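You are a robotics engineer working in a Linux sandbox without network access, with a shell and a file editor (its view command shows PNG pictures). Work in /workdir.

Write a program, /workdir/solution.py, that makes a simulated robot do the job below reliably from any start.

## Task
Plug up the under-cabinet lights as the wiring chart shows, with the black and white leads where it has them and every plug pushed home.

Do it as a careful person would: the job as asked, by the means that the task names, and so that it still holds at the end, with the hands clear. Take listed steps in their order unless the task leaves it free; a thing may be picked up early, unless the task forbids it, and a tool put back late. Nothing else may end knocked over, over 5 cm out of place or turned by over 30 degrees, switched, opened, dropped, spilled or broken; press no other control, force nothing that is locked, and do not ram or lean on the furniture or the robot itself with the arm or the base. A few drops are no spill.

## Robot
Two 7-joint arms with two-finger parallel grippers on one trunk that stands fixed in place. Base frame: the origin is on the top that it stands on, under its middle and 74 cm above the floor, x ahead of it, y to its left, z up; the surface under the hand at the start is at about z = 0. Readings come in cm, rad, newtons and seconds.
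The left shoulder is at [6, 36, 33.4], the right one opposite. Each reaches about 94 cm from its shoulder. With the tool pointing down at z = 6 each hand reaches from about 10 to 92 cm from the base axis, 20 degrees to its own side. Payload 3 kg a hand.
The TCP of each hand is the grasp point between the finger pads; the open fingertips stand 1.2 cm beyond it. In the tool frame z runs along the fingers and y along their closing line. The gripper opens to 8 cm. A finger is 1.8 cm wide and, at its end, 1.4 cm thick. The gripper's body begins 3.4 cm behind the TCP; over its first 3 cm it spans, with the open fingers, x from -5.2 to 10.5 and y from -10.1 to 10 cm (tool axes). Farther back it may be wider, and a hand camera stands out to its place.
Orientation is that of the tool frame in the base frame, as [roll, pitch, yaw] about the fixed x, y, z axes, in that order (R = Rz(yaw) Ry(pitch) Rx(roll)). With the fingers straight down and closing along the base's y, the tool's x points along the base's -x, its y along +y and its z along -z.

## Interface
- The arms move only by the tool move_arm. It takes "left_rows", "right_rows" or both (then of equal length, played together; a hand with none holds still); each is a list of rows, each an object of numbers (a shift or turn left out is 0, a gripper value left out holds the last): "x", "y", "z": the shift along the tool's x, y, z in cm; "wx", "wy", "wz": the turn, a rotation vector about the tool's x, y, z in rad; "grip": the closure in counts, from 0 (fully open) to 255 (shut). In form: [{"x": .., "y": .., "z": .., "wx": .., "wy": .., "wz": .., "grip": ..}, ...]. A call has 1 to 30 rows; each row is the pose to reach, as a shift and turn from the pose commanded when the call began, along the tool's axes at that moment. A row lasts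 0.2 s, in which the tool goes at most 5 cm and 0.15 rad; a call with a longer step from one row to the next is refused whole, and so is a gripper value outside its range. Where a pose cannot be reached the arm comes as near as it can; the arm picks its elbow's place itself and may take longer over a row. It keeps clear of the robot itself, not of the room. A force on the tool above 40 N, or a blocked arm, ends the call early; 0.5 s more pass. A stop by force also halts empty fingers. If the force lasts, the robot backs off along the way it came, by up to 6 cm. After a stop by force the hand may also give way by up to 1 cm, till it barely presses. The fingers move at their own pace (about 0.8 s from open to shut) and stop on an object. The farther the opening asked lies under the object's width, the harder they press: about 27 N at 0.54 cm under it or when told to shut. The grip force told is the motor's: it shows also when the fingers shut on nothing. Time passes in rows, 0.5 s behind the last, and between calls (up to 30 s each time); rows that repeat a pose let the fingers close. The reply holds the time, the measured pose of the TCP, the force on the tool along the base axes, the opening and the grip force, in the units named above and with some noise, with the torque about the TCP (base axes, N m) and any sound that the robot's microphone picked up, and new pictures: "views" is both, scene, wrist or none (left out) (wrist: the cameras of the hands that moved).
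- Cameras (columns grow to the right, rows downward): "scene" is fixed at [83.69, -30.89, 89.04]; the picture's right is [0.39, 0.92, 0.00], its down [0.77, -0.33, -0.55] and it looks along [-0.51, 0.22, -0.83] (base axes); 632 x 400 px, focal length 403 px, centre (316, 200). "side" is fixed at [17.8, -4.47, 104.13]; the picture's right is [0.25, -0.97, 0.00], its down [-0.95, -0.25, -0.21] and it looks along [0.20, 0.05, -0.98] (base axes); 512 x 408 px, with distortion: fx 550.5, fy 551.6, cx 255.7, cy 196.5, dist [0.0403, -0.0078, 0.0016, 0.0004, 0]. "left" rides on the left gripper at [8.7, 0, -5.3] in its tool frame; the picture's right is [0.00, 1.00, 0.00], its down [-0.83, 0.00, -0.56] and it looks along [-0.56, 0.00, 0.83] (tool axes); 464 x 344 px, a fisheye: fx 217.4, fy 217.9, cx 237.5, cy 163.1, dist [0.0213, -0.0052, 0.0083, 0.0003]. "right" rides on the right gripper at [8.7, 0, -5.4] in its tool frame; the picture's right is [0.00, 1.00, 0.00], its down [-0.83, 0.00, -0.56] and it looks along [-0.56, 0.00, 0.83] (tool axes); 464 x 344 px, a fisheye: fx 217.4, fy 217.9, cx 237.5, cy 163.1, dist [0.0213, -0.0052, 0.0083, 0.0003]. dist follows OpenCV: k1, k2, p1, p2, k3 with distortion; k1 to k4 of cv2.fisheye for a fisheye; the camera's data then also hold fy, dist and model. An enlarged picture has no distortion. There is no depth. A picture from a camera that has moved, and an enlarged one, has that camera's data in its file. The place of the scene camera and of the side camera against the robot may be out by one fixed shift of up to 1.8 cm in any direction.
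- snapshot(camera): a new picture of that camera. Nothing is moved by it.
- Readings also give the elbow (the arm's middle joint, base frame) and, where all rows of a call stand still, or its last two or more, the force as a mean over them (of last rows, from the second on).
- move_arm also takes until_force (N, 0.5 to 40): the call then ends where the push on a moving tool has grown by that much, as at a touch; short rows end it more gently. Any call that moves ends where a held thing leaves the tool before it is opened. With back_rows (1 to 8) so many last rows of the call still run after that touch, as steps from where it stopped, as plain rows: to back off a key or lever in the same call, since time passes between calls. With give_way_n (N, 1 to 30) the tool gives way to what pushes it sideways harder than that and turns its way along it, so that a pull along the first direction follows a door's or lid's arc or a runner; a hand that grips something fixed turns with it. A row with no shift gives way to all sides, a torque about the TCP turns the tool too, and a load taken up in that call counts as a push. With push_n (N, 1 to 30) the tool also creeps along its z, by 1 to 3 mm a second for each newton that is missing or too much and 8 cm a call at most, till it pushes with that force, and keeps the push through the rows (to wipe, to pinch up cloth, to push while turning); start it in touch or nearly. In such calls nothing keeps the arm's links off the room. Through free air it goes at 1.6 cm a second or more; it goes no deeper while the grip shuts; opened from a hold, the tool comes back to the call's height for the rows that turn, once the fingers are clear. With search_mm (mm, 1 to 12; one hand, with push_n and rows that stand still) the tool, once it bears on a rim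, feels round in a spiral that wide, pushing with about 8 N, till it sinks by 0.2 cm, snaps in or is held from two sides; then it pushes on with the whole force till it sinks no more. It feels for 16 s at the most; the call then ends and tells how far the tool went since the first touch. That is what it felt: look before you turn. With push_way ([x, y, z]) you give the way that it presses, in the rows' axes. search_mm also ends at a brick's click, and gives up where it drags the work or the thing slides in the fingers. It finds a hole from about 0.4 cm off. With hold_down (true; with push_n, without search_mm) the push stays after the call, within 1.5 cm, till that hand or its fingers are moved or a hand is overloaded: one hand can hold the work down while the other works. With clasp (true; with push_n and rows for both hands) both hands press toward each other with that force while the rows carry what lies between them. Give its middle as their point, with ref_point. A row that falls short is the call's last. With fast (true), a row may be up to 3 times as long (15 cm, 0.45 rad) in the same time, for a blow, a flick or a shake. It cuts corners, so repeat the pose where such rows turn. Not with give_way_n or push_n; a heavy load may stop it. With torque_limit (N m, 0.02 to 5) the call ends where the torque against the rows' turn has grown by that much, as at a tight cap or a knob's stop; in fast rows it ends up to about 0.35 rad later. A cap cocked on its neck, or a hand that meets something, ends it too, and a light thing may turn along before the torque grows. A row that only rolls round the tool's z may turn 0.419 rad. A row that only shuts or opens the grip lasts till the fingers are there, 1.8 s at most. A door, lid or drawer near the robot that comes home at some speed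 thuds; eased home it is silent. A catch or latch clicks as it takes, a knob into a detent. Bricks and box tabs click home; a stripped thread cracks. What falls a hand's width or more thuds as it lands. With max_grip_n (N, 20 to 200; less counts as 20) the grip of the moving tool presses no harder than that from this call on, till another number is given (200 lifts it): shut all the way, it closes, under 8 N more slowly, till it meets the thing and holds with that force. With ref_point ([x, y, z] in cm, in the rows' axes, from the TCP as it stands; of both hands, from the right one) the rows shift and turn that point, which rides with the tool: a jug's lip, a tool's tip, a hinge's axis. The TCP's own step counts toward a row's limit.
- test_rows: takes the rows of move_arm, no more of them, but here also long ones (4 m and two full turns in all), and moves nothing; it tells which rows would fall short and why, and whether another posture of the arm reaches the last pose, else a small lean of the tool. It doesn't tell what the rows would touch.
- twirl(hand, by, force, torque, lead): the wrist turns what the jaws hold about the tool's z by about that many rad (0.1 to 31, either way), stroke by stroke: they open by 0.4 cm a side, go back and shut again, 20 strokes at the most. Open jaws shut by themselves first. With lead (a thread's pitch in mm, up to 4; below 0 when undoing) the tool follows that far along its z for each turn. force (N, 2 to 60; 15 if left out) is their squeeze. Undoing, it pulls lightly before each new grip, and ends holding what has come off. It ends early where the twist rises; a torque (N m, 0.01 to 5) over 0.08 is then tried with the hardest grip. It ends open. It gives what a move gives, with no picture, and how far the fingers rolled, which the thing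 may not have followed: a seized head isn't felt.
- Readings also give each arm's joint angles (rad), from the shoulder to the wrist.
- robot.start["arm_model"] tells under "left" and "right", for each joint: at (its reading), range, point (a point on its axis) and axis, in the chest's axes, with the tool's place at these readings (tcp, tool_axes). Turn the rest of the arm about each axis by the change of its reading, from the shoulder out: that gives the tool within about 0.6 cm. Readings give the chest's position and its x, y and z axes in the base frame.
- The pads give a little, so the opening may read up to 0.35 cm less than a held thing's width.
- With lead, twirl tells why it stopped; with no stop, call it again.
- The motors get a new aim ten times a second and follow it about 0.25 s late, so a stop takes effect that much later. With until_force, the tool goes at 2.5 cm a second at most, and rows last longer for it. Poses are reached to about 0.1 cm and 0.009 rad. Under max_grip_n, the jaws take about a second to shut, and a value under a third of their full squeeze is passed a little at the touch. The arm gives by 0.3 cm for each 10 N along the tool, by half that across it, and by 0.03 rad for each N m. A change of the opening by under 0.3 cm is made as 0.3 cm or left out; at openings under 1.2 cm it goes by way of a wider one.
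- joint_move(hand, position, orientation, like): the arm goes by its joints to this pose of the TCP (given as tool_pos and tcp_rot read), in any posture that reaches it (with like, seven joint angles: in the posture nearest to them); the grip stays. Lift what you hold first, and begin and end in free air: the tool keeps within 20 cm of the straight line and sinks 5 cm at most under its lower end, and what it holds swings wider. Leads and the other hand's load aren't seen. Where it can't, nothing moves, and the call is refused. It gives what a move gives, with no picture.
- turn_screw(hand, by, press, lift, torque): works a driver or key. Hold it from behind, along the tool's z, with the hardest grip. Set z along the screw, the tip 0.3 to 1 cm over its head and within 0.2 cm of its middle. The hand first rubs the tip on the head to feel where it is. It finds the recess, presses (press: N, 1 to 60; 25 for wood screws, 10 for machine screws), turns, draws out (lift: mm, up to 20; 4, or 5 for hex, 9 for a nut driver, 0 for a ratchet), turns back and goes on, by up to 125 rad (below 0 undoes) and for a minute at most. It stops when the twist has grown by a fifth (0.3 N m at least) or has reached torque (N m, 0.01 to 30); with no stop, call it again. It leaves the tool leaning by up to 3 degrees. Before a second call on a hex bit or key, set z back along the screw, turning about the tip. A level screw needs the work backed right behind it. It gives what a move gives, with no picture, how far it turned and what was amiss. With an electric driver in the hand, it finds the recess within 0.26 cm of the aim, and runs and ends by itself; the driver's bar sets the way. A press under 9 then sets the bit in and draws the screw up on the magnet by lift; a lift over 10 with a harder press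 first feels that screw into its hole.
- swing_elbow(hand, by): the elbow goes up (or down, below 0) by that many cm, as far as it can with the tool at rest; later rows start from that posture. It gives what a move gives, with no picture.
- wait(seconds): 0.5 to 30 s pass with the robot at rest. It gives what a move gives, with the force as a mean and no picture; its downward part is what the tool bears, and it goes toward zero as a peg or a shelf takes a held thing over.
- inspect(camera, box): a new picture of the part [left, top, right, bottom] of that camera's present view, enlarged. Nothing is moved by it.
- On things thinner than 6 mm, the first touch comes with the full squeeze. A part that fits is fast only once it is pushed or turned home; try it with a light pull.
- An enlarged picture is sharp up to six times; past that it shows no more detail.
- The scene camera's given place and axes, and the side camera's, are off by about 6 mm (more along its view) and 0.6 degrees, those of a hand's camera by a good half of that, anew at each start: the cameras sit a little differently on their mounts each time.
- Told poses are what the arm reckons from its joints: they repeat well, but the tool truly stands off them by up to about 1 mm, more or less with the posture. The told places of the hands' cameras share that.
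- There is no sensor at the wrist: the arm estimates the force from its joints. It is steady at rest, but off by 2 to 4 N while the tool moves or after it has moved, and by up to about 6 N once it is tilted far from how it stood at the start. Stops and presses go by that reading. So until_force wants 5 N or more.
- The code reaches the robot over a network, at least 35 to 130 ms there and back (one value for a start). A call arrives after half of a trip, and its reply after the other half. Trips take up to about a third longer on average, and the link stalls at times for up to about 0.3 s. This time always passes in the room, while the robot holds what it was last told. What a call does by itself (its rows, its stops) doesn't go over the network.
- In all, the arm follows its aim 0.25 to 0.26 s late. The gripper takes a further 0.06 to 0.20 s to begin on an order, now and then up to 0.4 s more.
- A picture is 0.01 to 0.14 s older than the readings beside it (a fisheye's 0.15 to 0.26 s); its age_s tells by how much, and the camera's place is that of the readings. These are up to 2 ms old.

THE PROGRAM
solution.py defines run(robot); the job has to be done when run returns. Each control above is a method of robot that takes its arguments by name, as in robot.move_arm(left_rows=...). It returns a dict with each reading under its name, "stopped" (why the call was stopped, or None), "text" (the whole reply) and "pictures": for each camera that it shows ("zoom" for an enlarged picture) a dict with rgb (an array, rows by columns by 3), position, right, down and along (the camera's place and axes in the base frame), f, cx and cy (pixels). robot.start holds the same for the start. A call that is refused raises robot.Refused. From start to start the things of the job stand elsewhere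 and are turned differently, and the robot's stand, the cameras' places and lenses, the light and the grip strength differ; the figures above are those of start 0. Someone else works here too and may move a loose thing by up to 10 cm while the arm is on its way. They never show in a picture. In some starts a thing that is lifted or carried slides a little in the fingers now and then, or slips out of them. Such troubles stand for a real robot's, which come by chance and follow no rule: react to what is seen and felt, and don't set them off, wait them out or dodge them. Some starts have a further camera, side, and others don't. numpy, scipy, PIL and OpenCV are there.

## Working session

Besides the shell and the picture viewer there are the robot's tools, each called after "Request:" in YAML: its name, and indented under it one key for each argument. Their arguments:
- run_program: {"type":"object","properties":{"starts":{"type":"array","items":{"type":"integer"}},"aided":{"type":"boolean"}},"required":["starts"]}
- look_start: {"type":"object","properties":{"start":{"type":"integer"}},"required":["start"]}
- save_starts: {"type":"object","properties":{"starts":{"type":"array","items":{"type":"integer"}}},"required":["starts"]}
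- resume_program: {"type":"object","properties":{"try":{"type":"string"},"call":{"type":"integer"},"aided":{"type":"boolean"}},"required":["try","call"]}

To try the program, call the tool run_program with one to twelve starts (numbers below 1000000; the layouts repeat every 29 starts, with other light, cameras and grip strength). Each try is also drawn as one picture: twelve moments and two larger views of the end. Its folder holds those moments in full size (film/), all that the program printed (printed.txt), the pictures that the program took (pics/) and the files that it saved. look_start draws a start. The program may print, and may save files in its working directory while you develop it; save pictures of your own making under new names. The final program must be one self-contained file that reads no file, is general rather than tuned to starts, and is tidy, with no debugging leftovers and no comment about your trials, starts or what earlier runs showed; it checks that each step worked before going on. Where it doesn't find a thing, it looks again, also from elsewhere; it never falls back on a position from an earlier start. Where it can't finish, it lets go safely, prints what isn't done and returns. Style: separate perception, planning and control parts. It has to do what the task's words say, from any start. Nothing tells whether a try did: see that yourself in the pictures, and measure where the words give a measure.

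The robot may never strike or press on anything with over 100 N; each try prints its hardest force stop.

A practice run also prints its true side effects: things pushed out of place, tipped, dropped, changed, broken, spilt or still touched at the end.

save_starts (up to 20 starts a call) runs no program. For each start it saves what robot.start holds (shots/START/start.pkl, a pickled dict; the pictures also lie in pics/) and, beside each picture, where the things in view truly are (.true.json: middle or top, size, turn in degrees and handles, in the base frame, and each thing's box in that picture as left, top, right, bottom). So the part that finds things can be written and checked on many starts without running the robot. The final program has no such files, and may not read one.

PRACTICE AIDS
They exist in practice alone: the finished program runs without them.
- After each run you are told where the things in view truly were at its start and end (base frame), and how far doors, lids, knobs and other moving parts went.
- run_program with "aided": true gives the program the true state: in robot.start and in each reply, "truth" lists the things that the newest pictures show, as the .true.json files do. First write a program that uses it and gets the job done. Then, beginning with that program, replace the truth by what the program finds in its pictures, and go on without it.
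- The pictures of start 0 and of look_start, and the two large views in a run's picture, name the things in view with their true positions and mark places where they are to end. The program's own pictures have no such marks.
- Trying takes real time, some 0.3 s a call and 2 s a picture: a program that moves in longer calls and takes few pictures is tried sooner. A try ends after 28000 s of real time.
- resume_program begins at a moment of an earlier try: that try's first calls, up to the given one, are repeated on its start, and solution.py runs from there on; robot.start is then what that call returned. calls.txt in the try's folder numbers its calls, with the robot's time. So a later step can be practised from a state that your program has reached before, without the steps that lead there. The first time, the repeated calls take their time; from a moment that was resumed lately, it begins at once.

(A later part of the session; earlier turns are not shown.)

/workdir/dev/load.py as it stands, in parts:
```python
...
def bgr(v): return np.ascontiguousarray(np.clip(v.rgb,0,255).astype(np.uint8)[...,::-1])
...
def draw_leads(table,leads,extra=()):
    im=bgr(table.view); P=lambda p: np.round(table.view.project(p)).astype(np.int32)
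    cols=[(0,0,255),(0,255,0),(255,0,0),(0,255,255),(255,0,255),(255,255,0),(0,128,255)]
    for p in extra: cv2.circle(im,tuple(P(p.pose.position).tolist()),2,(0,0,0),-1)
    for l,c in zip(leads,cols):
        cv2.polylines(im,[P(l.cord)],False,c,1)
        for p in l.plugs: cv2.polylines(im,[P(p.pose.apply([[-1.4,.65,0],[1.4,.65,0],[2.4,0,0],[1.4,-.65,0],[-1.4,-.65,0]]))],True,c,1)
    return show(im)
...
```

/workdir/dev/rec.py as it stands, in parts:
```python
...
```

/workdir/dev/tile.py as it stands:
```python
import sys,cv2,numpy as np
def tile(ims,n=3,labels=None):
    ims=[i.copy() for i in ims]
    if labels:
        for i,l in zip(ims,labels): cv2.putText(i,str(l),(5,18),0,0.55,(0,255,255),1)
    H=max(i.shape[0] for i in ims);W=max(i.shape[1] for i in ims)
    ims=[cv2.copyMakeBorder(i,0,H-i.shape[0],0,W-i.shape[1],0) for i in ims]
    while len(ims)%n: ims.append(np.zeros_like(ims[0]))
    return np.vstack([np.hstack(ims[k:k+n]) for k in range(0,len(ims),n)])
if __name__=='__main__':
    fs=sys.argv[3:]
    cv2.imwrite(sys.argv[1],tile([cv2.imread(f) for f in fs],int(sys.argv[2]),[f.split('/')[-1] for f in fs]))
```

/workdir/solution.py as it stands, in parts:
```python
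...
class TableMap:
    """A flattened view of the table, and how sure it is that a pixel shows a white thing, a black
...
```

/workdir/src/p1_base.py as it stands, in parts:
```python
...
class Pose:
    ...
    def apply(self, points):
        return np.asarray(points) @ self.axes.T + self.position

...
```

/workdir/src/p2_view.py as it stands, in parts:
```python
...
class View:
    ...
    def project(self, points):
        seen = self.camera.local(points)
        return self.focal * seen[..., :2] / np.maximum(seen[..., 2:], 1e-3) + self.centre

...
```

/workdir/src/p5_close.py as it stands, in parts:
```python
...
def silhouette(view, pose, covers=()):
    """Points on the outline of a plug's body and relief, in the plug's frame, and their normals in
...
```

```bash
# ======================================================================================

class Job:
    def __init__(self, robot):
        self.hands = {side: Hand(robot, side) for side in ("left", "right")}
        self.hand = None
        self.rail, self.wiring = None, []
        self.seated, self.leads, self.mishaps = {}, [], []

    def park(self, hand):
        hand.rise_to(TRAVEL_HEIGHT)
        hand.reach(Pose(np.array([36.0, 52.0 * np.sign(hand.shoulder[1]), 38.0]), TOOL_DOWN))

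    def use(self, side):
        """Work with this hand from now on, the other one being out of the way."""
        if self.hand not in (None, self.hands[side]):
            self.park(self.hand)
        self.hand = self.hands[side]
        return self.hand

    def calibrate(self, hand):
        outward = np.sign(hand.shoulder[1])
        for eye in ([24.0, 22.0, 30.0], [20.0, 16.0, 34.0], [28.0, 30.0, 34.0]):
            hand.aim_camera(np.array(eye) * [1, outward, 1], 0.1, gap=2.0)
            hand.grip(2.0)
            mount = find_mount(hand.look_round(np.array([0.0, 0.0, 0.2]), 2.9, in_tool=True), hand.gap)
            if mount:
                hand.mount = mount
                return
        raise Mishap(f"the {hand.side} camera doesn't show the fingers")

    def find_the_rail(self):
        for x, z, tilt in ((22.0, 30.0, 0.73), (14.0, 36.0, 0.7), (30.0, 34.0, 0.7)):
            holes = []
            for side, hand in self.hands.items():
                outward = np.sign(hand.shoulder[1])
                self.use(side).aim_camera(np.array([x, 22.0 * outward, z]), tilt, gap=FULL_GAP)
                for y in (13.0, 37.0):
                    holes.append(find_holes(hand.look_round(np.array([x + 26.0, y * outward, SOCKET_Z]), 15.0)))
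            self.rail = find_rail(np.vstack(holes))
            if self.rail:
                return
        raise Mishap("the rail with the sockets wasn't found")

    def prepare(self):
        for hand in self.hands.values():
            hand.rise_to(38.0)
        for hand in self.hands.values():
            self.park(hand)
        for side in self.hands:
            self.calibrate(self.use(side))
        self.find_the_rail()
        self.wiring = read_chart(None)

    def survey(self, eye):
        """Look at the whole table from one place, and find the leads."""
        hand = self.hand
        hand.rise_to(TRAVEL_HEIGHT)
        hand.aim_camera(np.array(eye), np.arctan2(35.5 - eye[0], eye[2]), gap=FULL_GAP)
        views = [hand.look([[11.0, y, 0.0], [53.0, y, 0.0], [32.0, y - 21.0, 0.0], [32.0, y + 21.0, 0.0]])
                 for y in (-40.0, 0.0, 40.0)]
        table = TableMap(views, np.array([8.0, -64.0]), np.array([54.0, 64.0]), 0.1)
        leads = [lead for colour in ("black", "white")
                 for lead in find_leads(table, colour, sum(wire.colour == colour for wire in self.wiring),
                                        self.rail, list(self.seated.values()), self.leads)]
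        self.leads = leads
        return Scene(table, self.rail, leads)

    def hover(self, hand, grasp):
        hand.rise_to(TRAVEL_HEIGHT)
        hand.reach(grasp.tool.shifted((TRAVEL_HEIGHT - grasp.tool.position[2]) * UP), gap=grasp.gap)
        hand.reach(grasp.tool.shifted(5.2 * UP), settle=True)

    def pick(self, hand, step, scene):
        """Take a plug by its body. Gives its pose in the tool frame."""
        self.hover(hand, step.grasp)
        lying = find_lying_plug(hand.look_round(step.plug.pose.position, 3.8), step.plug)
        if lying is None:
            raise Mishap("the plug isn't where it lay")
        grasp = plan_grasp(lying, scene.tops(step.plug))
        hand.reach(grasp.tool.shifted(2.5 * UP), gap=grasp.gap)
        hand.reach(grasp.tool, step=0.5, guard=6.0, settle=True)
        hand.grip(0.0)
        if abs(hand.gap - HELD_GAP) > 0.2:
            raise Mishap(f"the fingers shut to {hand.gap:.2f} cm")
        held = hand.pose.inverse().then(lying)
        return Pose(held.position * [1, 0, 1], TOOL_DOWN @ turned(0.0, -np.arcsin(lying.axes[2, 0])))

    def check_hold(self, hand, colour, held):
        if abs(hand.gap - HELD_GAP) > 0.2:
            raise Mishap("the plug slipped out")
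        found = find_held_plug(hand.look_round(held.position, 2.6, in_tool=True), colour, held, hand.gap)
        if found is None:
            raise Mishap("the plug sits badly in the fingers")
        return found

    def insert(self, hand, step, held, scene):
        """Bring the held plug to its socket and push it home. Gives the socket's place."""
        axes, mouth = self.rail.pose.axes, self.rail.mouth(step.socket)
        roll = plan_roll(self.rail.seat(step.socket), held, scene.fixed)

        def tool(out, above=0.0):
            """The tool's pose with the pin's tip so far out of the socket and above it."""
            middle = mouth + axes @ [-out - PIN_LENGTH - PLUG_HALF, 0.0, above]
            return Pose(middle, axes @ rotation([roll, 0.0, 0.0])).then(held.inverse())

        hand.reach(hand.pose.shifted((CARRY_HEIGHT - hand.pose.position[2]) * UP), step=0.5, guard=8.0)
        hand.reach(tool(9.0, 2.8), step=1.0, guard=8.0, settle=True)
        held = self.check_hold(hand, step.plug.colour, held)
        rays = []
        for above in (2.8, 0.0):
            hand.reach(tool(1.4, above), step=0.5, guard=8.0, settle=True)
            ray = find_socket(hand.look_round(mouth, 2.0), mouth, axes)
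            if ray:
                rays.append(ray)
                mouth = meeting_point(rays, self.rail.mouth(step.socket), [0.35, 0.5, 0.15])
        if not rays:
            raise Mishap("the socket wasn't seen")
        hand.reach(tool(0.5), step=0.5, settle=True)
        reply = hand.move(tool(-0.5), step=0.15, guard=6.0)
        way = (axes[:, 0] @ hand.pose.axes).tolist()
        if "snap" not in str(reply.get("heard")):
            reply = hand.play([{}, {}], push_n=28.0, search_mm=6.0, push_way=way)
        if "snap" not in str(reply.get("heard")):
            hand.move(hand.pose.shifted(-3.0 * axes[:, 0]), step=0.5)
            raise Mishap("the plug didn't snap home")
        hand.grip(2.2)
        hand.rise_to(hand.pose.position[2] + 4.0, step=1.0)
        return mouth

    def drag(self, hand, step):
        self.hover(hand, step.grasp)
        hand.reach(step.grasp.tool.shifted(2.5 * UP))
        hand.move(step.grasp.tool.shifted(-0.1 * UP), step=0.4, guard=5.0)
        hand.grip(0.0)
        if not 0.1 < hand.gap < 0.55:
            raise Mishap("the fingers missed the cord")
        hand.reach(hand.pose.shifted(0.5 * UP), step=0.5)
        hand.reach(step.aside.shifted(0.5 * UP), step=1.0, guard=8.0)
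        hand.grip(step.grasp.gap)

    def let_go(self, hand):
        """Lay down whatever the hand holds, clear of the rail."""
        if hand.gap < HELD_GAP + 0.45 and hand.pose.position[2] > 2.5:
            room = min(-6.0 - self.rail.pose.local(hand.pose.position)[0], 0.0)
            hand.move(hand.pose.shifted(room * self.rail.pose.axes[:, 0]), step=1.0, guard=8.0)
            hand.move(hand.pose.shifted((2.0 - hand.pose.position[2]) * UP), step=0.5, guard=6.0)
        hand.grip(2.3)
        hand.rise_to(hand.pose.position[2] + 4.0, step=1.0)

    def work(self):
        shoulders = {side: hand.shoulder for side, hand in self.hands.items()}
        viewpoints = itertools.cycle(VIEWPOINTS)
        eye = next(viewpoints)
        for _ in range(MOST_STEPS):
            scene = self.survey(eye)
            if len(self.seated) == 2 * len(self.wiring):
                return
            pairs = assign_sockets(scene.leads, self.wiring, self.rail, self.seated)
            step = next_step(scene, pairs, shoulders, self.mishaps)
            if step is None:
                eye = next(viewpoints)
                continue
            hand = self.use(step.side)
            try:
                if step.aside:
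                    self.drag(hand, step)
                else:
                    self.insert(hand, step, self.pick(hand, step, scene), scene)
                    self.note_seated(step)
            except Mishap as mishap:
                print(f"{SOCKETS[step.socket]}: {mishap}; trying again")
                self.mishaps.append(step.plug.pose)
                self.let_go(hand)

    def note_seated(self, step):
        step.plug.pose, step.plug.socket, step.plug.doubt = self.rail.seat(step.socket), step.socket, 0.0
        self.seated[step.socket] = step.plug


def run(robot):
    job = Job(robot)
    try:
        job.prepare()
        job.work()
    except (Mishap, robot.Refused) as trouble:
        print(f"Stopped: {trouble}")
    for hand in job.hands.values():
        job.park(hand)
    missing = [name for socket, name in enumerate(SOCKETS) if socket not in job.seated]
    print("Not plugged: " + ", ".join(missing) if missing else "Every plug is home.")
E
python3 - <<'E'
s=open('/workdir/src/p1_base.py').read()
s=s.replace("RELIEF_LENGTH = 1.0\n","RELIEF_LENGTH = 1.0\nRELIEF_RADII = (0.42, 0.27)\n")
s=s.replace("SOCKET_RADIUS = 0.3\n","SOCKET_RADIUS = 0.3\nBOARD_TOP = 1.5\nDEVICE_TOP = 5.25\nKNOB_TOP = 6.4\n")
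s=s.replace("FULL_GAP = 8.0\n","""FULL_GAP = 8.0
HELD_GAP = 1.25

# Heights taken for narrow and for broad things that lie about, and heights to move at.
LOW_THING = 3.0
TALL_THING = 8.0
CARRY_HEIGHT = 7.0
TRAVEL_HEIGHT = 16.0

VIEWPOINTS = ((29.0, 0.0, 62.0), (25.0, 10.0, 62.0), (32.0, -10.0, 62.0))
MOST_STEPS = 30
""")
s=s.replace("from scipy.spatial import cKDTree","from scipy.optimize import linear_sum_assignment\nfrom scipy.spatial import cKDTree")
open('/workdir/src/p1_base.py','w').write(s)
s=open('/workdir/src/p3_rail.py').read()
s=s.replace('''    def covers(self, point):
        x, y, _ = self.pose.local(point)
        return x > -1.0 and -SOCKET_ALONG[-1] - 6.0 < y < 7.0''','''    def covers(self, points):
        x, y, _ = self.pose.local(points).T
        return (x > -1.0) & (y > -SOCKET_ALONG[-1] - 6.0) & (y < 7.0)''')
open('/workdir/src/p3_rail.py','w').write(s)
E
cat > dev/rec.py <<'E'


# ---- development recorder (not part of the final program) ----
import pickle as _pk, time as _tm, traceback as _tb
_LOG=[]; _TXT=[]
def _plain(x):
    if isinstance(x,(View,Pose,Plug,Lead,Rail,Grasp,Step,Wire)): return ('@',type(x).__name__,{k:_plain(v) for k,v in vars(x).items()})
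    if isinstance(x,(list,tuple)): return [_plain(v) for v in x]
    if isinstance(x,dict): return {k:_plain(v) for k,v in x.items()}
    if isinstance(x,(Scene,TableMap,Hand,Job)): return None
    return x
def _say(*a): _TXT.append(' '.join(str(np.round(v,2)) if isinstance(v,(np.ndarray,float)) else str(v) for v in a))
_N=[0]
def _wrap(name):
    f=globals()[name]
    def g(*a,**k):
        pa=_plain(a); r=f(*a,**k); _LOG.append((name,_N[0],pa,_plain(r)))
        if name=='next_step' and r: _say('== call',_N[0],'step',SOCKETS[r.socket],r.plug.colour,r.side,r.plug.pose.position[:2],'yaw',round(np.degrees(r.plug.yaw)),'clash',float(r.grasp.clash),'cost',float(r.cost),'DRAG' if r.aside else '')
        if name=='find_leads': _say('leads',a[1],np.array([l.cost for l in r]).round(0),[len(l.cord)/2 for l in r])
        if name in('find_lying_plug','find_held_plug'):
            g0=a[1].pose if name=='find_lying_plug' else a[2]
            d=r and g0.inverse().then(r)
            _say(name,*((d.position,np.degrees(Rotation.from_matrix(d.axes).as_rotvec()).round(1)) if r else ['NONE']))
        if name=='meeting_point': _say('mouth',r,r-a[1])
        if name=='find_socket' and r is None: _say('socket NONE')
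        return r
    globals()[name]=g
for _n in ('find_mount','find_lying_plug','find_held_plug','find_socket','meeting_point','next_step','find_leads','find_rail','read_chart'): _wrap(_n)
_tm_init=TableMap.__init__
def _tmi(self,views,low,high,cell):
    _LOG.append(('table',_N[0],_plain((views,low,high,cell)),None)); _tm_init(self,views,low,high,cell)
TableMap.__init__=_tmi
class _Robot:
    def __init__(s,r): s._r=r; s.start=r.start; s.Refused=r.Refused
    def __getattr__(s,n):
        def g(**k):
            rep=getattr(s._r,n)(**k); _N[0]+=1
            if n!='inspect':
                side='left' if 'left_rows' in k else 'right'
                _LOG.append(('call',_N[0],k,{a:b for a,b in rep.items() if a not in('pictures','text')}))
                if rep.get('stopped') or rep.get('heard') or 'push_n' in k: _say('  call',_N[0],side,'stopped:',rep.get('stopped'),'heard:',rep.get('heard'),rep[side+'_tool_pos'],'F',rep[side+'_contact_force'],'gap',rep[side+'_finger_gap'],*[(b) for a,b in rep.items() if 'went since' in a])
            elif rep.get('truth'): _LOG.append(('truth',_N[0],None,rep['truth']))
            return rep
        return g
_run=run
def print(*a,_p=print): _say('PRINT',*a); _p(*a)
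def run(robot):
    try: _run(_Robot(robot))
    except Exception: print(_tb.format_exc())
    open('log.txt','w').write('\n'.join(_TXT)+'\n'); _pk.dump(_LOG,open('log.pkl','wb'))
E
cat > dev/build.sh <<'E'
#!/bin/bash
cd /workdir; cat src/p*.py > solution.py; [ "$1" = final ] || cat dev/rec.py >> solution.py; python3 -c "import ast;ast.parse(open('solution.py').read())"
E
chmod +x dev/build.sh; dev/build.sh
cat >> dev/load.py <<'E'
def unplain(x):
    if isinstance(x,tuple) and x and x[0]=='@': return globals()[x[1]](**{k:unplain(v) for k,v in x[2].items()})
    if isinstance(x,list): return [unplain(v) for v in x]
    if isinstance(x,dict): return {k:unplain(v) for k,v in x.items()}
    return x
def getlog(run):
    d=glob.glob(f'/workdir/runs/{run}*')[0]
    return [(n,c,unplain(a),unplain(r)) for n,c,a,r in pickle.load(open(d+'/log.pkl','rb'))]
E
cat > dev/t_plan.py <<'E'
exec(open('/workdir/dev/load.py').read())
sh={'left':np.array([6,36,33.]),'right':np.array([6,-36,33.])}
for s in map(int,sys.argv[1:]):
    V=survey(s); rail=find_rail(np.vstack([find_holes(v) for side in ('left','right') for v in V['rail',side]]))
    table=TableMap(V['top','left'],np.array([9.,-62]),np.array([52.,62]),0.1)
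    leads=find_leads(table,'black',2,rail,[],[])+find_leads(table,'white',4,rail,[],[])
    t=time.time(); sc=Scene(table,rail,leads); pairs=assign_sockets(leads,read_chart(None),rail,{})
    st=next_step(sc,pairs,sh,[]); t1=time.time()
    out=[]
    for p,k in sorted(pairs,key=lambda x:x[1]):
        g=plan_grasp(p.pose,sc.tops(p)); roll=np.degrees(np.arcsin(g.tool.axes[2,1]))
        out.append('%d:%.1f/%.1f%s%s'%(k,g.clash,covered(sc,p,k),'s' if g.tool.position[2]>1.55 else '','r%d'%roll if abs(roll)>1 else ''))
        if g.clash>0.25:
            d=plan_drag(sc,p,k,sh); out[-1]+='[drag %.1f %s]'%(d.cost,(d.aside.position-d.grasp.tool.position)[:2].round(0))
    print(s,'first',st.socket,st.side,' '.join(out),'%.1f %.1f'%(t1-t,time.time()-t1))
E
python3 -W ignore dev/t_plan.py 0 1 2 3 4 5 6 7 8 9 10 11 12 13
```

```text
0 first 8 right 0:0.0/0.0 1:0.0/0.0 2:0.0/0.0s 3:0.0/1.3sr5 4:0.0/1.4s 5:0.0/0.0 6:0.0/0.0 7:1.4/1.0[drag 0.8 [-4. -0.]] 8:0.0/0.0 9:1.3/1.0[drag 0.8 [-4. -1.]] 10:0.0/0.7 11:0.0/0.0 0.1 0.5
1 first 8 right 0:0.0/0.0s 1:0.0/2.0sr-5 2:0.0/1.2 3:0.0/0.5 4:0.0/1.0 5:0.0/0.0 6:0.0/0.0 7:0.0/1.0 8:0.0/0.0 9:0.0/0.5 10:0.0/0.1sr5 11:0.0/0.0 0.1 0.0
2 first 8 right 0:0.0/0.0 1:0.0/1.3 2:0.0/0.2 3:0.0/0.7sr5 4:0.0/1.0sr-9 5:0.0/0.3 6:0.0/0.3 7:0.0/1.5 8:0.0/0.0 9:0.0/0.0 10:0.0/0.6 11:0.0/0.0 0.1 0.0
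3 first 10 right 0:1.6/0.0sr9[drag 3.2 [-6. -8.]] 1:0.0/0.9 2:0.0/0.5 3:0.0/0.1 4:0.0/1.0 5:0.0/0.0 6:0.0/0.1 7:0.0/1.0 8:0.0/0.3 9:0.0/0.0 10:0.0/0.0 11:0.0/0.0sr-9 0.1 0.3
4 first 8 right 0:0.2/0.0sr9 1:0.0/0.0 2:0.0/0.0 3:0.0/0.0 4:0.0/1.4 5:0.0/0.0 6:0.0/0.0 7:0.0/1.0 8:0.0/0.0 9:0.0/0.8 10:0.0/0.1 11:2.2/0.7sr-9[drag 2.0 [-7.  2.]] 0.1 0.4
5 first 10 right 0:0.0/0.0 1:0.0/1.0 2:0.0/0.0 3:0.0/1.0 4:0.0/1.0 5:0.0/0.8s 6:0.0/1.0 7:0.0/1.1 8:0.0/0.0 9:0.0/0.0 10:0.0/0.0 11:2.1/0.8sr-9[drag 2.4 [-10.   2.]] 0.1 0.4
6 first 2 left 0:0.0/0.0 1:0.0/0.0 2:0.0/0.0 3:0.0/1.0 4:0.0/0.8 5:0.0/1.0 6:0.0/0.5 7:0.0/1.0sr5 8:0.0/1.0s 9:0.0/0.0 10:0.0/0.0 11:2.2/0.9sr-9[drag 1.2 [-4.  0.]] 0.1 0.3
7 first 1 left 0:1.3/0.0sr9[drag 2.1 [-4. -2.]] 1:0.0/0.0 2:0.0/0.0 3:0.0/1.0 4:0.0/1.0 5:0.0/0.0 6:0.0/0.5 7:0.0/1.2 8:0.0/0.0 9:0.0/0.0 10:0.0/0.2 11:0.0/0.0 0.1 0.3
8 first 2 left 0:0.0/0.1 1:0.0/0.0 2:0.0/0.0 3:0.0/1.0 4:0.0/1.0 5:0.0/0.0 6:0.0/0.2 7:0.0/1.7sr5 8:0.0/0.2s 9:0.0/0.4 10:0.0/0.0 11:0.6/0.0sr-9[drag 1.2 [-4.  1.]] 0.1 0.3
9 first 2 left 0:0.0/0.2 1:0.0/0.0 2:0.0/0.0 3:0.0/1.0 4:0.0/0.9 5:0.0/0.0 6:0.0/0.6 7:0.0/1.1 8:0.0/0.0 9:0.0/0.7 10:0.0/0.0 11:1.2/0.1sr-9[drag 3.8 [-2.  3.]] 0.1 0.4
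10 first 5 left 0:0.0/0.0 1:0.0/0.0 2:0.0/0.0 3:0.0/1.0 4:0.0/1.0 5:0.0/0.0 6:0.0/0.8 7:0.0/1.2 8:0.0/0.0 9:0.0/0.3 10:0.0/0.0 11:0.0/0.0sr-9 0.1 0.0
11 first 8 right 0:0.0/0.0 1:0.0/0.5 2:0.0/0.0 3:0.0/1.0 4:0.0/0.0 5:0.0/1.3s 6:0.0/1.8 7:0.0/2.0 8:0.0/0.0 9:0.0/2.0s 10:0.0/1.0 11:0.0/0.0 0.1 0.0
12 first 10 right 0:0.0/0.0 1:0.0/0.0 2:0.0/0.0 3:0.0/0.8 4:0.0/1.0 5:0.0/0.0 6:0.0/0.2 7:0.0/1.2 8:0.0/1.0 9:0.0/0.0 10:0.0/0.0 11:2.1/0.7sr-9[drag 3.5 [-6.  4.]] 0.1 0.4
13 first 10 right 0:0.0/0.0 1:0.0/0.0 2:0.0/0.0 3:0.0/1.0 4:0.0/1.0 5:0.0/0.0 6:0.0/1.0 7:0.0/1.0s 8:0.0/1.0 9:0.0/0.0 10:0.0/0.0 11:1.5/0.6sr-9[drag 0.8 [-4.  1.]] 0.1 0.3
```

Request:
run_program:
  starts: [7]

```text
start 7: the program ran to its end; ended at 664 s after 383 calls; force stops 0; side effects: none; picture: runs/013_start7/film.png
truly, at the start (base frame, cm): black lead middle [31.5, 44.6, 0.3]; black plug middle [42.4, 48.7, 0.7], turned -87.0 degrees; black plug middle [42.8, 41.7, 0.7], turned -87.0 degrees; black lead middle [30.1, 23.2, 0.3]; black plug middle [38.6, 31.1, 0.7], turned -65.0 degrees; black plug middle [41.6, 24.7, 0.7], turned -65.0 degrees; white lead middle [27.9, 12.3, 0.4]; white plug middle [38.2, 17.6, 0.7], turned -80.0 degrees; white plug middle [39.5, 10.7, 0.7], turned -80.0 degrees; white lead middle [26.4, 4.1, 0.3]; white plug middle [38.0, 4.8, 0.7], turned -104.0 degrees; white plug middle [36.3, -2.0, 0.7], turned -104.0 degrees; white lead middle [23.2, -12.9, 0.3]; white plug middle [34.1, -8.7, 0.7], turned -87.0 degrees; white plug middle [34.5, -15.7, 0.7], turned -87.0 degrees; white lead middle [27.2, -21.8, 0.3]
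truly, at the end (base frame, cm): black lead middle [33.1, 39.0, 1.0]; black plug middle [38.9, 47.7, 0.7], turned -69.0 degrees; black plug middle [47.1, 38.0, 3.5], turned -90.0 degrees; black lead middle [39.2, 26.7, 6.1]; black plug middle [47.1, 33.0, 3.5], turned -90.0 degrees; black plug middle [47.1, 16.7, 3.5], turned -90.0 degrees; white lead middle [36.4, 18.3, 1.7]; white plug middle [47.1, 25.0, 3.5], turned -90.0 degrees; white plug middle [47.1, 11.9, 3.5], turned -90.0 degrees; white lead middle [36.4, 0.6, 1.7]; white plug middle [47.1, 7.1, 3.5], turned -90.0 degrees; white plug middle [47.1, -6.0, 3.5], turned -90.0 degrees; white lead middle [36.7, -6.2, 1.7]; white plug middle [47.1, 2.3, 3.5], turned -90.0 degrees; white plug middle [47.1, -14.5, 3.5], turned -90.0 degrees; white lead middle [26.0, -26.4, 0.3]
PUCK 3: the plug sits badly in the fingers; trying again
LIGHT BAR LINK: the plug sits badly in the fingers; trying again
PUCK 3: the plug sits badly in the fingers; trying again
LIGHT BAR LINK: the plug sits badly in the fingers; trying again
PUCK 3: the plug sits badly in the fingers; trying again
LIGHT BAR LINK: the plug sits badly in the fingers; trying again
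Stopped: the hand fell short
Traceback (most recent call last):
  File "solution.py", line 1236, in run
    try: _run(_Robot(robot))
         ~~~~^^^^^^^^^^^^^^^
  File "solution.py", line 1186, in run
    job.park(hand)
    ~~~~~~~~^^^^^^
  File "solution.py", line 1009, in park
    hand.reach(Pose(np.array([36.0, 52.0 * np.sign(hand.shoulder[1]), 38.0]), TOOL_DOWN))
    ~~~~~~~~~~^^^^^^^^^^^^^^^^^^^^^^^^^^^^^^^^^^^^^^^^^^^^^^^^^^^^^^^^^^^^^^^^^^^^^^^^^^^
  File "solution.py", line 960, in reach
    raise Mishap(reply["stopped"] or "the hand fell short")
<run_path>.Mishap: the hand fell short
```

```bash
cd /workdir && cut -c1-190 runs/013_start7/log.txt | head -150
```

```text
leads black [4. 4.] [38.0, 37.5]
leads white [2. 2. 3. 3.] [37.5, 37.5, 37.5, 37.5]
== call 23 step DIMMER IN black left [42.7 42.2] yaw 5 clash 0.0 cost 0.15 
find_lying_plug [ 0.17 -0.46 -0.1 ] [-0.   2.2 -1.9]
find_held_plug [-0. -0. -0.] [ 0.  -1.3  0.1]
socket NONE
mouth [48.44 37.98  3.46] [-0.11 -0.06 -0.04]
  call 40 left stopped: stopped in row 2 (left hand): it sank and bears again, or is held from two sides; the commanded pose is now the measured one heard: snap [46.99, 38.01, 4.24] F [-0.7,
leads black [3. 5.] [38.0, 38.0]
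leads white [3. 4. 4. 5.] [37.5, 37.5, 37.5, 37.5]
== call 47 step SPLITTER A white left [39.6 10.7] yaw 10 clash 0.0 cost 0.19 
find_lying_plug [-0.13  0.04  0.04] [ 0.1  0.6 -0.1]
find_held_plug [-0.02 -0.01 -0.03] [ 0.  -0.1  0.1]
socket NONE
mouth [48.42 11.89  3.47] [-0.07 -0.06 -0.03]
  call 63 left stopped: stopped in row 2 (left hand): it sank and bears again, or is held from two sides; the commanded pose is now the measured one heard: snap [46.81, 11.9, 4.35] F [-2.3, 
leads black [2. 3.] [37.5, 38.0]
leads white [2. 2. 2. 3.] [38.0, 37.5, 37.5, 38.0]
== call 70 step DIMMER OUT black left [38.8 31.1] yaw 25 clash 0.0 cost 0.21 
find_lying_plug [-0.02  0.03 -0.14] [-0.7  1.2  0.1]
find_held_plug [-0.05  0.    0.06] [ 0.  -0.3  0.3]
socket NONE
mouth [48.4  33.01  3.44] [-0.14 -0.03 -0.06]
  call 86 left stopped: stopped in row 2 (left hand): it sank and bears again, or is held from two sides; the commanded pose is now the measured one heard: snap [46.98, 33.03, 4.19] F [-1.5,
leads black [3. 3.] [38.0, 38.0]
leads white [2. 2. 3. 3.] [37.5, 37.5, 37.5, 38.0]
== call 93 step SPLITTER B white left [38.1  4.8] yaw -15 clash 0.0 cost 0.22 
find_lying_plug [-0.1  -0.   -0.01] [0.3 0.2 0.8]
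find_held_plug [-0.03 -0.   -0.02] [ 0.2  0.2 -0.1]
socket NONE
mouth [48.39  7.09  3.47] [-0.08 -0.05 -0.03]
  call 108 left stopped: stopped in row 7 (left hand): the force on the tool changed by as much as was asked; the commanded pose now lies on the row's line, as far along as the tool got hear
  call 109 left stopped: stopped in row 2 (left hand): it sank and bears again, or is held from two sides; the commanded pose is now the measured one heard: snap [46.88, 7.09, 4.32] F [-1.4,
leads black [3. 3.] [38.0, 38.0]
leads white [2. 2. 2. 2.] [38.0, 38.0, 37.5, 37.5]
== call 116 step PUCK 2 white right [36.5 -2.1] yaw -20 clash 0.0 cost -0.44 
find_lying_plug [-0.23  0.09  0.02] [0.9 0.3 1.3]
find_held_plug [ 0.02  0.   -0.03] [ 0.   0.  -0.1]
socket NONE
mouth [48.37 -5.94  3.48] [-0.07  0.02 -0.02]
  call 133 right stopped: stopped in row 2 (right hand): it sank and bears again, or is held from two sides; the commanded pose is now the measured one heard: snap [46.91, -5.94, 4.32] F [-2
leads black [5. 6.] [38.5, 38.5]
leads white [3. 4. 4. 4.] [39.0, 38.5, 37.5, 38.0]
== call 140 step PUCK 3 white right [ 37.8 -26. ] yaw -5 clash 0.0 cost 0.24 
find_lying_plug [ 0.12 -0.13  0.02] [0.4 0.9 0.1]
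find_held_plug NONE
PRINT PUCK 3: the plug sits badly in the fingers; trying again
leads black [4. 5.] [38.5, 38.5]
leads white [3. 3. 3. 5.] [37.5, 38.5, 38.5, 37.5]
== call 158 step LIGHT BAR LINK white right [ 38.5 -19. ] yaw 0 clash 0.0 cost 0.22 
find_lying_plug [-0.02 -0.21  0.02] [ 0.5  0.8 -0.5]
find_held_plug NONE
PRINT LIGHT BAR LINK: the plug sits badly in the fingers; trying again
leads black [4. 4.] [38.5, 38.5]
leads white [2. 3. 3. 6.] [37.5, 38.5, 39.0, 37.5]
== call 176 step PUCK 3 white right [ 37.1 -31. ] yaw -15 clash 0.0 cost 0.23 
find_lying_plug [ 0.12 -0.11  0.03] [-0.1  0.3  3.2]
find_held_plug NONE
PRINT PUCK 3: the plug sits badly in the fingers; trying again
leads black [4. 4.] [38.5, 38.5]
leads white [3. 3. 3. 3.] [37.5, 38.5, 37.5, 39.0]
== call 194 step LIGHT BAR LINK white right [ 37.  -22.3] yaw -5 clash 0.0 cost 0.23 
find_lying_plug [ 0.08 -0.2   0.02] [0.3 0.9 0.5]
find_held_plug NONE
PRINT LIGHT BAR LINK: the plug sits badly in the fingers; trying again
leads black [4. 4.] [38.5, 38.5]
leads white [2. 2. 3. 3.] [37.5, 37.5, 38.5, 39.0]
== call 212 step LIGHT BAR IN white right [ 34.4 -15.5] yaw 5 clash 0.0 cost 0.29 
find_lying_plug [ 0.01 -0.19  0.04] [ 0.6  0.6 -1.4]
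find_held_plug [0.02 0.   0.03] [0.1 0.1 0.1]
socket NONE
mouth [ 48.4  -14.44   3.49] [-0.02  0.01 -0.01]
  call 227 right stopped: stopped in row 7 (right hand): the force on the tool changed by as much as was asked; the commanded pose now lies on the row's line, as far along as the tool got he
  call 228 right stopped: stopped in row 2 (right hand): it sank and bears again, or is held from two sides; the commanded pose is now the measured one heard: snap [46.86, -14.43, 4.34] F [-
leads black [4. 5.] [38.5, 38.5]
leads white [2. 3. 3. 3.] [37.5, 38.5, 37.5, 39.0]
== call 235 step SPLITTER C white right [34.1 -8.4] yaw 20 clash 0.0 cost -0.34 
find_lying_plug [ 0.09 -0.11  0.04] [ 0.4  0.9 -0.2]
find_held_plug [ 0.    0.01 -0.02] [ 0.2 -0.5  0.2]
socket NONE
mouth [48.39  2.35  3.47] [-0.07  0.01 -0.03]
  call 251 right stopped: stopped in row 2 (right hand): it sank and bears again, or is held from two sides; the commanded pose is now the measured one heard: snap [46.83, 2.34, 4.3] F [-4.8
leads black [4. 5.] [38.5, 38.5]
leads white [2. 2. 3. 3.] [37.5, 38.5, 39.0, 39.0]
== call 258 step SPLITTER IN black left [41.5 25.2] yaw 10 clash 0.0 cost 1.53 
find_lying_plug [ 0.26 -0.43 -0.13] [-0.1  2.1 -1.4]
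find_held_plug [-0.07  0.    0.06] [-0.2 -1.1  0. ]
socket NONE
mouth [48.4  16.69  3.46] [-0.1  -0.06 -0.04]
  call 275 left stopped: stopped in row 2 (left hand): it sank and bears again, or is held from two sides; the commanded pose is now the measured one heard: snap [46.95, 16.68, 4.18] F [0.1,
leads black [4. 5.] [39.0, 38.5]
leads white [2. 3. 3. 4.] [38.5, 38.5, 38.0, 37.5]
== call 282 step PUCK 3 white right [ 37.2 -31. ] yaw 0 clash 0.0 cost 3.23 
find_lying_plug [-0.11  0.31  0.01] [ 0.2  0.7 -0.1]
find_held_plug NONE
PRINT PUCK 3: the plug sits badly in the fingers; trying again
leads black [4. 5.] [38.5, 39.0]
leads white [3. 3. 4. 4.] [39.0, 39.0, 37.5, 38.0]
== call 301 step LIGHT BAR LINK white right [ 37.  -22.4] yaw -5 clash 0.0 cost 3.23 
find_lying_plug [ 0.05 -0.11  0.  ] [0.5 0.5 3.5]
find_held_plug NONE
PRINT LIGHT BAR LINK: the plug sits badly in the fingers; trying again
leads black [4. 5.] [38.5, 39.0]
leads white [2. 2. 3. 3.] [37.5, 38.5, 38.0, 39.0]
== call 319 step PUCK 1 white left [37.9 17.8] yaw 5 clash 0.0 cost 0.8 DRAG
  call 324 left stopped: stopped in row 7 (left hand): the force on the tool changed by as much as was asked; the commanded pose now lies on the row's line, as far along as the tool got hear
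leads black [3. 4.] [39.0, 38.0]
leads white [2. 2. 4. 5.] [38.5, 38.5, 37.5, 38.5]
== call 333 step PUCK 1 white left [35.  18.1] yaw 25 clash 0.0 cost 0.8 DRAG
  call 337 left stopped: stopped in row 7 (left hand): the force on the tool changed by as much as was asked; the commanded pose now lies on the row's line, as far along as the tool got hear
leads black [2. 3.] [38.0, 38.5]
leads white [2. 2. 3. 5.] [38.0, 37.5, 38.5, 38.0]
== call 346 step PUCK 1 white left [31.9 18.9] yaw 50 clash 0.0 cost -0.34 
find_lying_plug [-0.01  0.16  0.04] [ 0.2  0.3 -1. ]
find_held_plug [ 0.   -0.   -0.08] [-0.   0.2  0.2]
socket NONE
mouth [48.41 25.02  3.46] [-0.11 -0.03 -0.04]
  call 362 left stopped: stopped in row 2 (left hand): it sank and bears again, or is held from two sides; the commanded pose is now the measured one heard: snap [46.91, 25.0, 4.34] F [-1.2,
leads black [2.] [38.0]
leads white [2. 2. 2. 2.] [37.5, 38.5, 38.5, 38.5]
== call 369 step SUPPLY OUT black left [42.5 48.7] yaw 5 clash 0.0 cost 1.72 DRAG
  call 373 left stopped: stopped in row 7 (left hand): the force on the tool changed by as much as was asked; the commanded pose now lies on the row's line, as far along as the tool got hear
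PRINT Stopped: the hand fell short
PRINT Traceback (most recent call last):
  File "solution.py", line 1236, in run
    try: _run(_Robot(robot))
         ~~~~^^^^^^^^^^^^^^^
  File "solution.py", line 1186, in run
    job.park(hand)
    ~~~~~~~~^^^^^^
  File "solution.py", line 1009, in park
    hand.reach(Pose(np.array([36.0, 52.0 * np.sign(hand.shoulder[1]), 38.0]), TOOL_DOWN))
    ~~~~~~~~~~^^^^^^^^^^^^^^^^^^^^^^^^^^^^^^^^^^^^^^^^^^^^^^^^^^^^^^^^^^^^^^^^^^^^^^^^^^^
  File "solution.py", line 960, in reach
    raise Mishap(reply["stopped"] or "the hand fell short")
<run_path>.Mishap: the hand fell short
```

View /workdir/runs/013_start7/film.png

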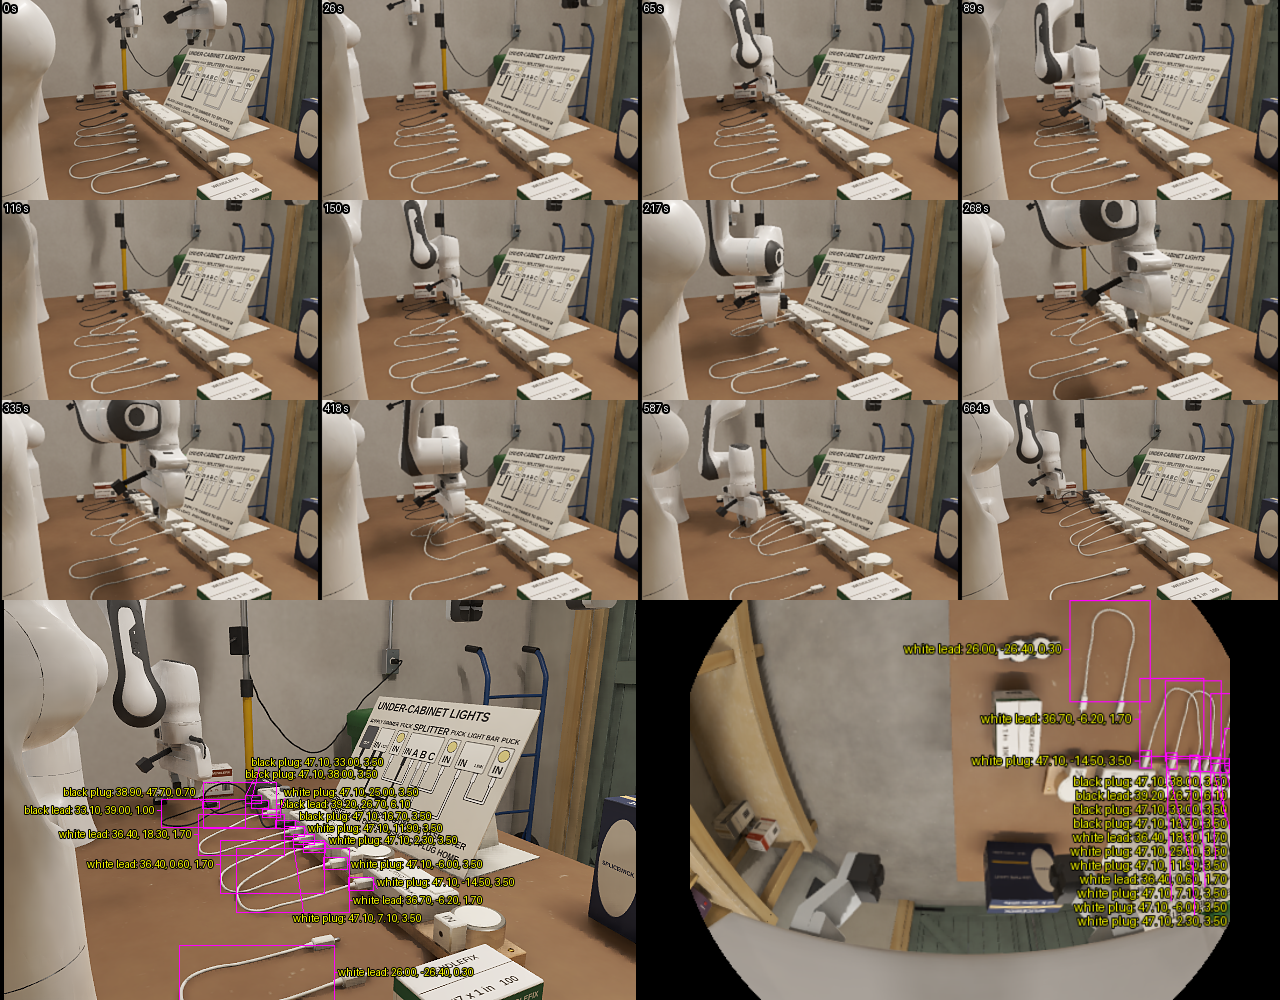

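```bash
cd /workdir && ls -l --time-style=full-iso runs/013_start7/pics | sed -n '2p;$p'; cat > dev/v_fit.py <<'E'
exec(open('/workdir/dev/load.py').read())
L=getlog(sys.argv[1]); name=sys.argv[2]; sel=[int(x) for x in sys.argv[3:]]
ims=[];labs=[]
for n,c,a,r in L:
    if n!=name or (sel and c not in sel): continue
    v=a[0]; im=(255*(bgr(v)/255.)**0.75).astype(np.uint8)
    r2=globals()[name](*a)
    if name=='find_socket':
        if r2 is not None:
            p=v.project(r2[0]+r2[1]); cv2.drawMarker(im,tuple(np.round(p).astype(int).tolist()),(0,255,0),0,8)
    else:
        pose=r2 or (a[1].pose if name=='find_lying_plug' else a[2])
        pts,_=silhouette(v,pose)
        for p in v.project(pose.apply(pts)): cv2.circle(im,tuple(np.round(p).astype(int).tolist()),1,(0,255,0) if r2 else (0,0,255),-1)
    ims.append(im); labs.append(c)
print(labs)
cv2.imwrite('dev/t.png',tile(ims[:9],3,labs))
E
python3 -W ignore dev/v_fit.py 013 find_held_plug; python3 - <<'E'
exec(open('/workdir/dev/load.py').read())
for n,c,a,r in getlog('013'):
    if n=='call' and (c>368 or c%40==0):
        s='left' if 'left_rows' in a else 'right'
        print(c,s,len(a[s+'_rows']),r[s+'_tool_pos'],np.round(r[s+'_joint angles'],2),r[s+'_elbow'],(r['stopped'] or '')[:40],[k for k in r if not k.startswith(('left','right','chest')) and k not in('time','stopped')])
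E
```

```text
-rw-r--r-- 1 agent agent    268 1970-01-01 00:00:00.000000000 +0000 000_left.json
-rw-r--r-- 1 agent agent 298657 1970-01-01 00:00:00.000000000 +0000 416_zoom.png
[33, 56, 79, 102, 126, 149, 167, 185, 203, 221, 244, 268, 292, 310, 355]
40 left 2 [46.99, 38.01, 4.24] [-0.08  0.3   0.02  2.66 -0.03  0.2  -0.02] [23.09, 37.2, 61.21] stopped in row 2 (left hand): it sank an ['the left tool went since the first touch', 'heard', 'stopped in row 2 (left hand)']
80 left 19 [44.52, 33.03, 7.03] [-0.44  0.18  0.43  2.75 -0.34  0.22  0.31] [19.3, 38.42, 63.1]  []
160 right 6 [38.36, -19.04, 6.65] [ 0.26  0.14  0.19  2.81 -0.15  0.19  0.59] [17.69, -31.31, 63.52]  []
200 right 2 [36.91, -22.47, 1.53] [ 0.26  0.33 -0.01  2.81 -0.69  0.    1.01] [23.5, -31.41, 60.6]  []
240 right 9 [34.05, -8.55, 1.43] [ 0.13  0.45  0.44  2.6  -0.96  0.23  1.14] [25.8, -29.79, 58.6]  []
320 right 14 [35.87, -52.03, 37.97] [-0.4  -0.7  -0.08  2.59 -0.05  1.25 -0.44] [-7.11, -31.1, 62.91]  []
360 left 5 [45.36, 24.99, 4.24] [-0.08  0.31  0.26  2.65 -0.44  0.2   0.59] [23.4, 35.3, 60.98]  []
370 left 16 [35.89, 47.91, 16.08] [-0.46 -0.35  0.1   2.96  0.07  0.52 -0.14] [3.62, 34.0, 65.9]  []
371 left 6 [35.93, 47.91, 6.46] [-0.48  0.08  0.09  2.95 -0.06  0.12 -0.03] [15.7, 40.33, 64.29]  []
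372 left 1 [35.89, 47.86, 3.81] [-0.42  0.2   0.01  2.92 -0.14  0.02  0.02] [19.1, 41.9, 62.7]  []
373 left 7 [35.87, 47.88, 1.24] [-0.38  0.32 -0.04  2.89 -0.15 -0.07  0.02] [22.41, 42.88, 60.8] stopped in row 7 (left hand): the force  ['stopped in row 7 (left hand)']
374 left 2 [35.87, 47.88, 1.24] [-0.38  0.32 -0.04  2.89 -0.15 -0.07  0.02] [22.41, 42.88, 60.8]  []
375 left 2 [35.92, 47.9, 1.69] [-0.39  0.3  -0.03  2.9  -0.15 -0.05  0.02] [21.8, 42.7, 61.2]  []
376 left 5 [32.76, 45.32, 1.85] [-0.3   0.27 -0.06  3.   -0.12 -0.13  0.04] [21.4, 41.4, 61.71]  []
377 left 2 [32.72, 45.36, 1.84] [-0.33  0.27 -0.05  3.   -0.13 -0.14  0.04] [21.43, 41.7, 61.61]  []
378 left 4 [32.75, 45.33, 5.77] [-0.91  0.07  0.41  3.03 -0.52  0.04  0.31] [14.6, 41.7, 64.4]  []
379 left 20 [32.75, 45.26, 5.98] [-1.06  0.06  0.56  3.03 -0.56  0.07  0.35] [14.2, 41.7, 64.5]  []
380 left 20 [32.75, 45.25, 5.98] [-1.06  0.06  0.56  3.03 -0.56  0.07  0.35] [14.2, 41.7, 64.5]  []
381 left 3 [32.75, 45.26, 5.98] [-1.06  0.06  0.56  3.03 -0.56  0.07  0.35] [14.2, 41.7, 64.5]  []
382 left 9 [32.75, 45.25, 5.98] [-1.06  0.06  0.56  3.03 -0.56  0.07  0.35] [14.2, 41.7, 64.5]  []
383 left 9 [32.75, 45.26, 5.98] [-1.06  0.06  0.56  3.03 -0.56  0.07  0.35] [14.2, 41.7, 64.5]  []
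```

View /workdir/dev/t.png

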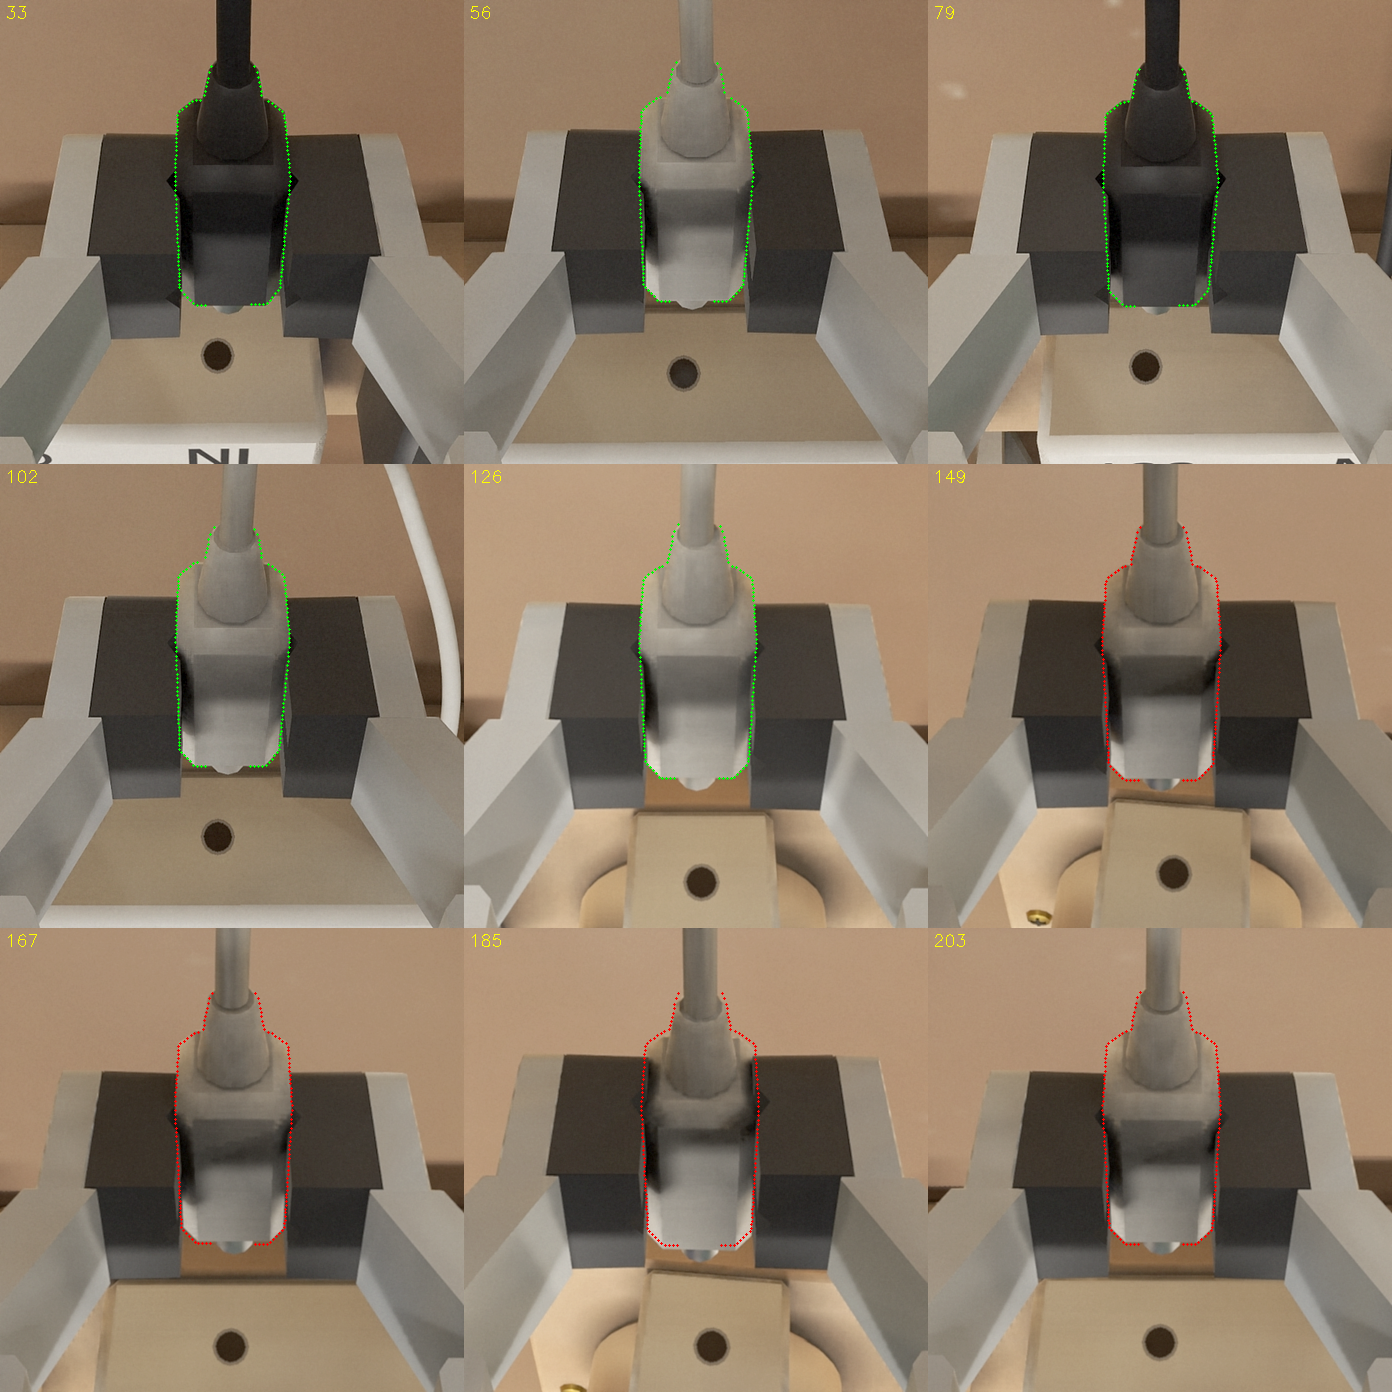

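```bash
cd /workdir
cat > dev/v_map.py <<'E'
exec(open('/workdir/dev/load.py').read())
L=getlog(sys.argv[1]); sel=[int(x) for x in sys.argv[2:]]
print([c for n,c,a,r in L if n=='table']); ims=[]
for n,c,a,r in L:
    if n=='table' and c in sel:
        table=TableMap(*a); leads=[l for n2,c2,a2,r2 in L if n2=='find_leads' and c2==c for l in r2]
        im=draw_leads(table,leads); cv2.putText(im,str(c),(5,450),0,0.6,(0,255,255),1); ims.append(im)
cv2.imwrite('dev/t.png',np.vstack(ims))
E
python3 -W ignore dev/v_map.py 013 258 319 369
```

```text
[23, 47, 70, 93, 116, 140, 158, 176, 194, 212, 235, 258, 282, 301, 319, 333, 346, 369]
```

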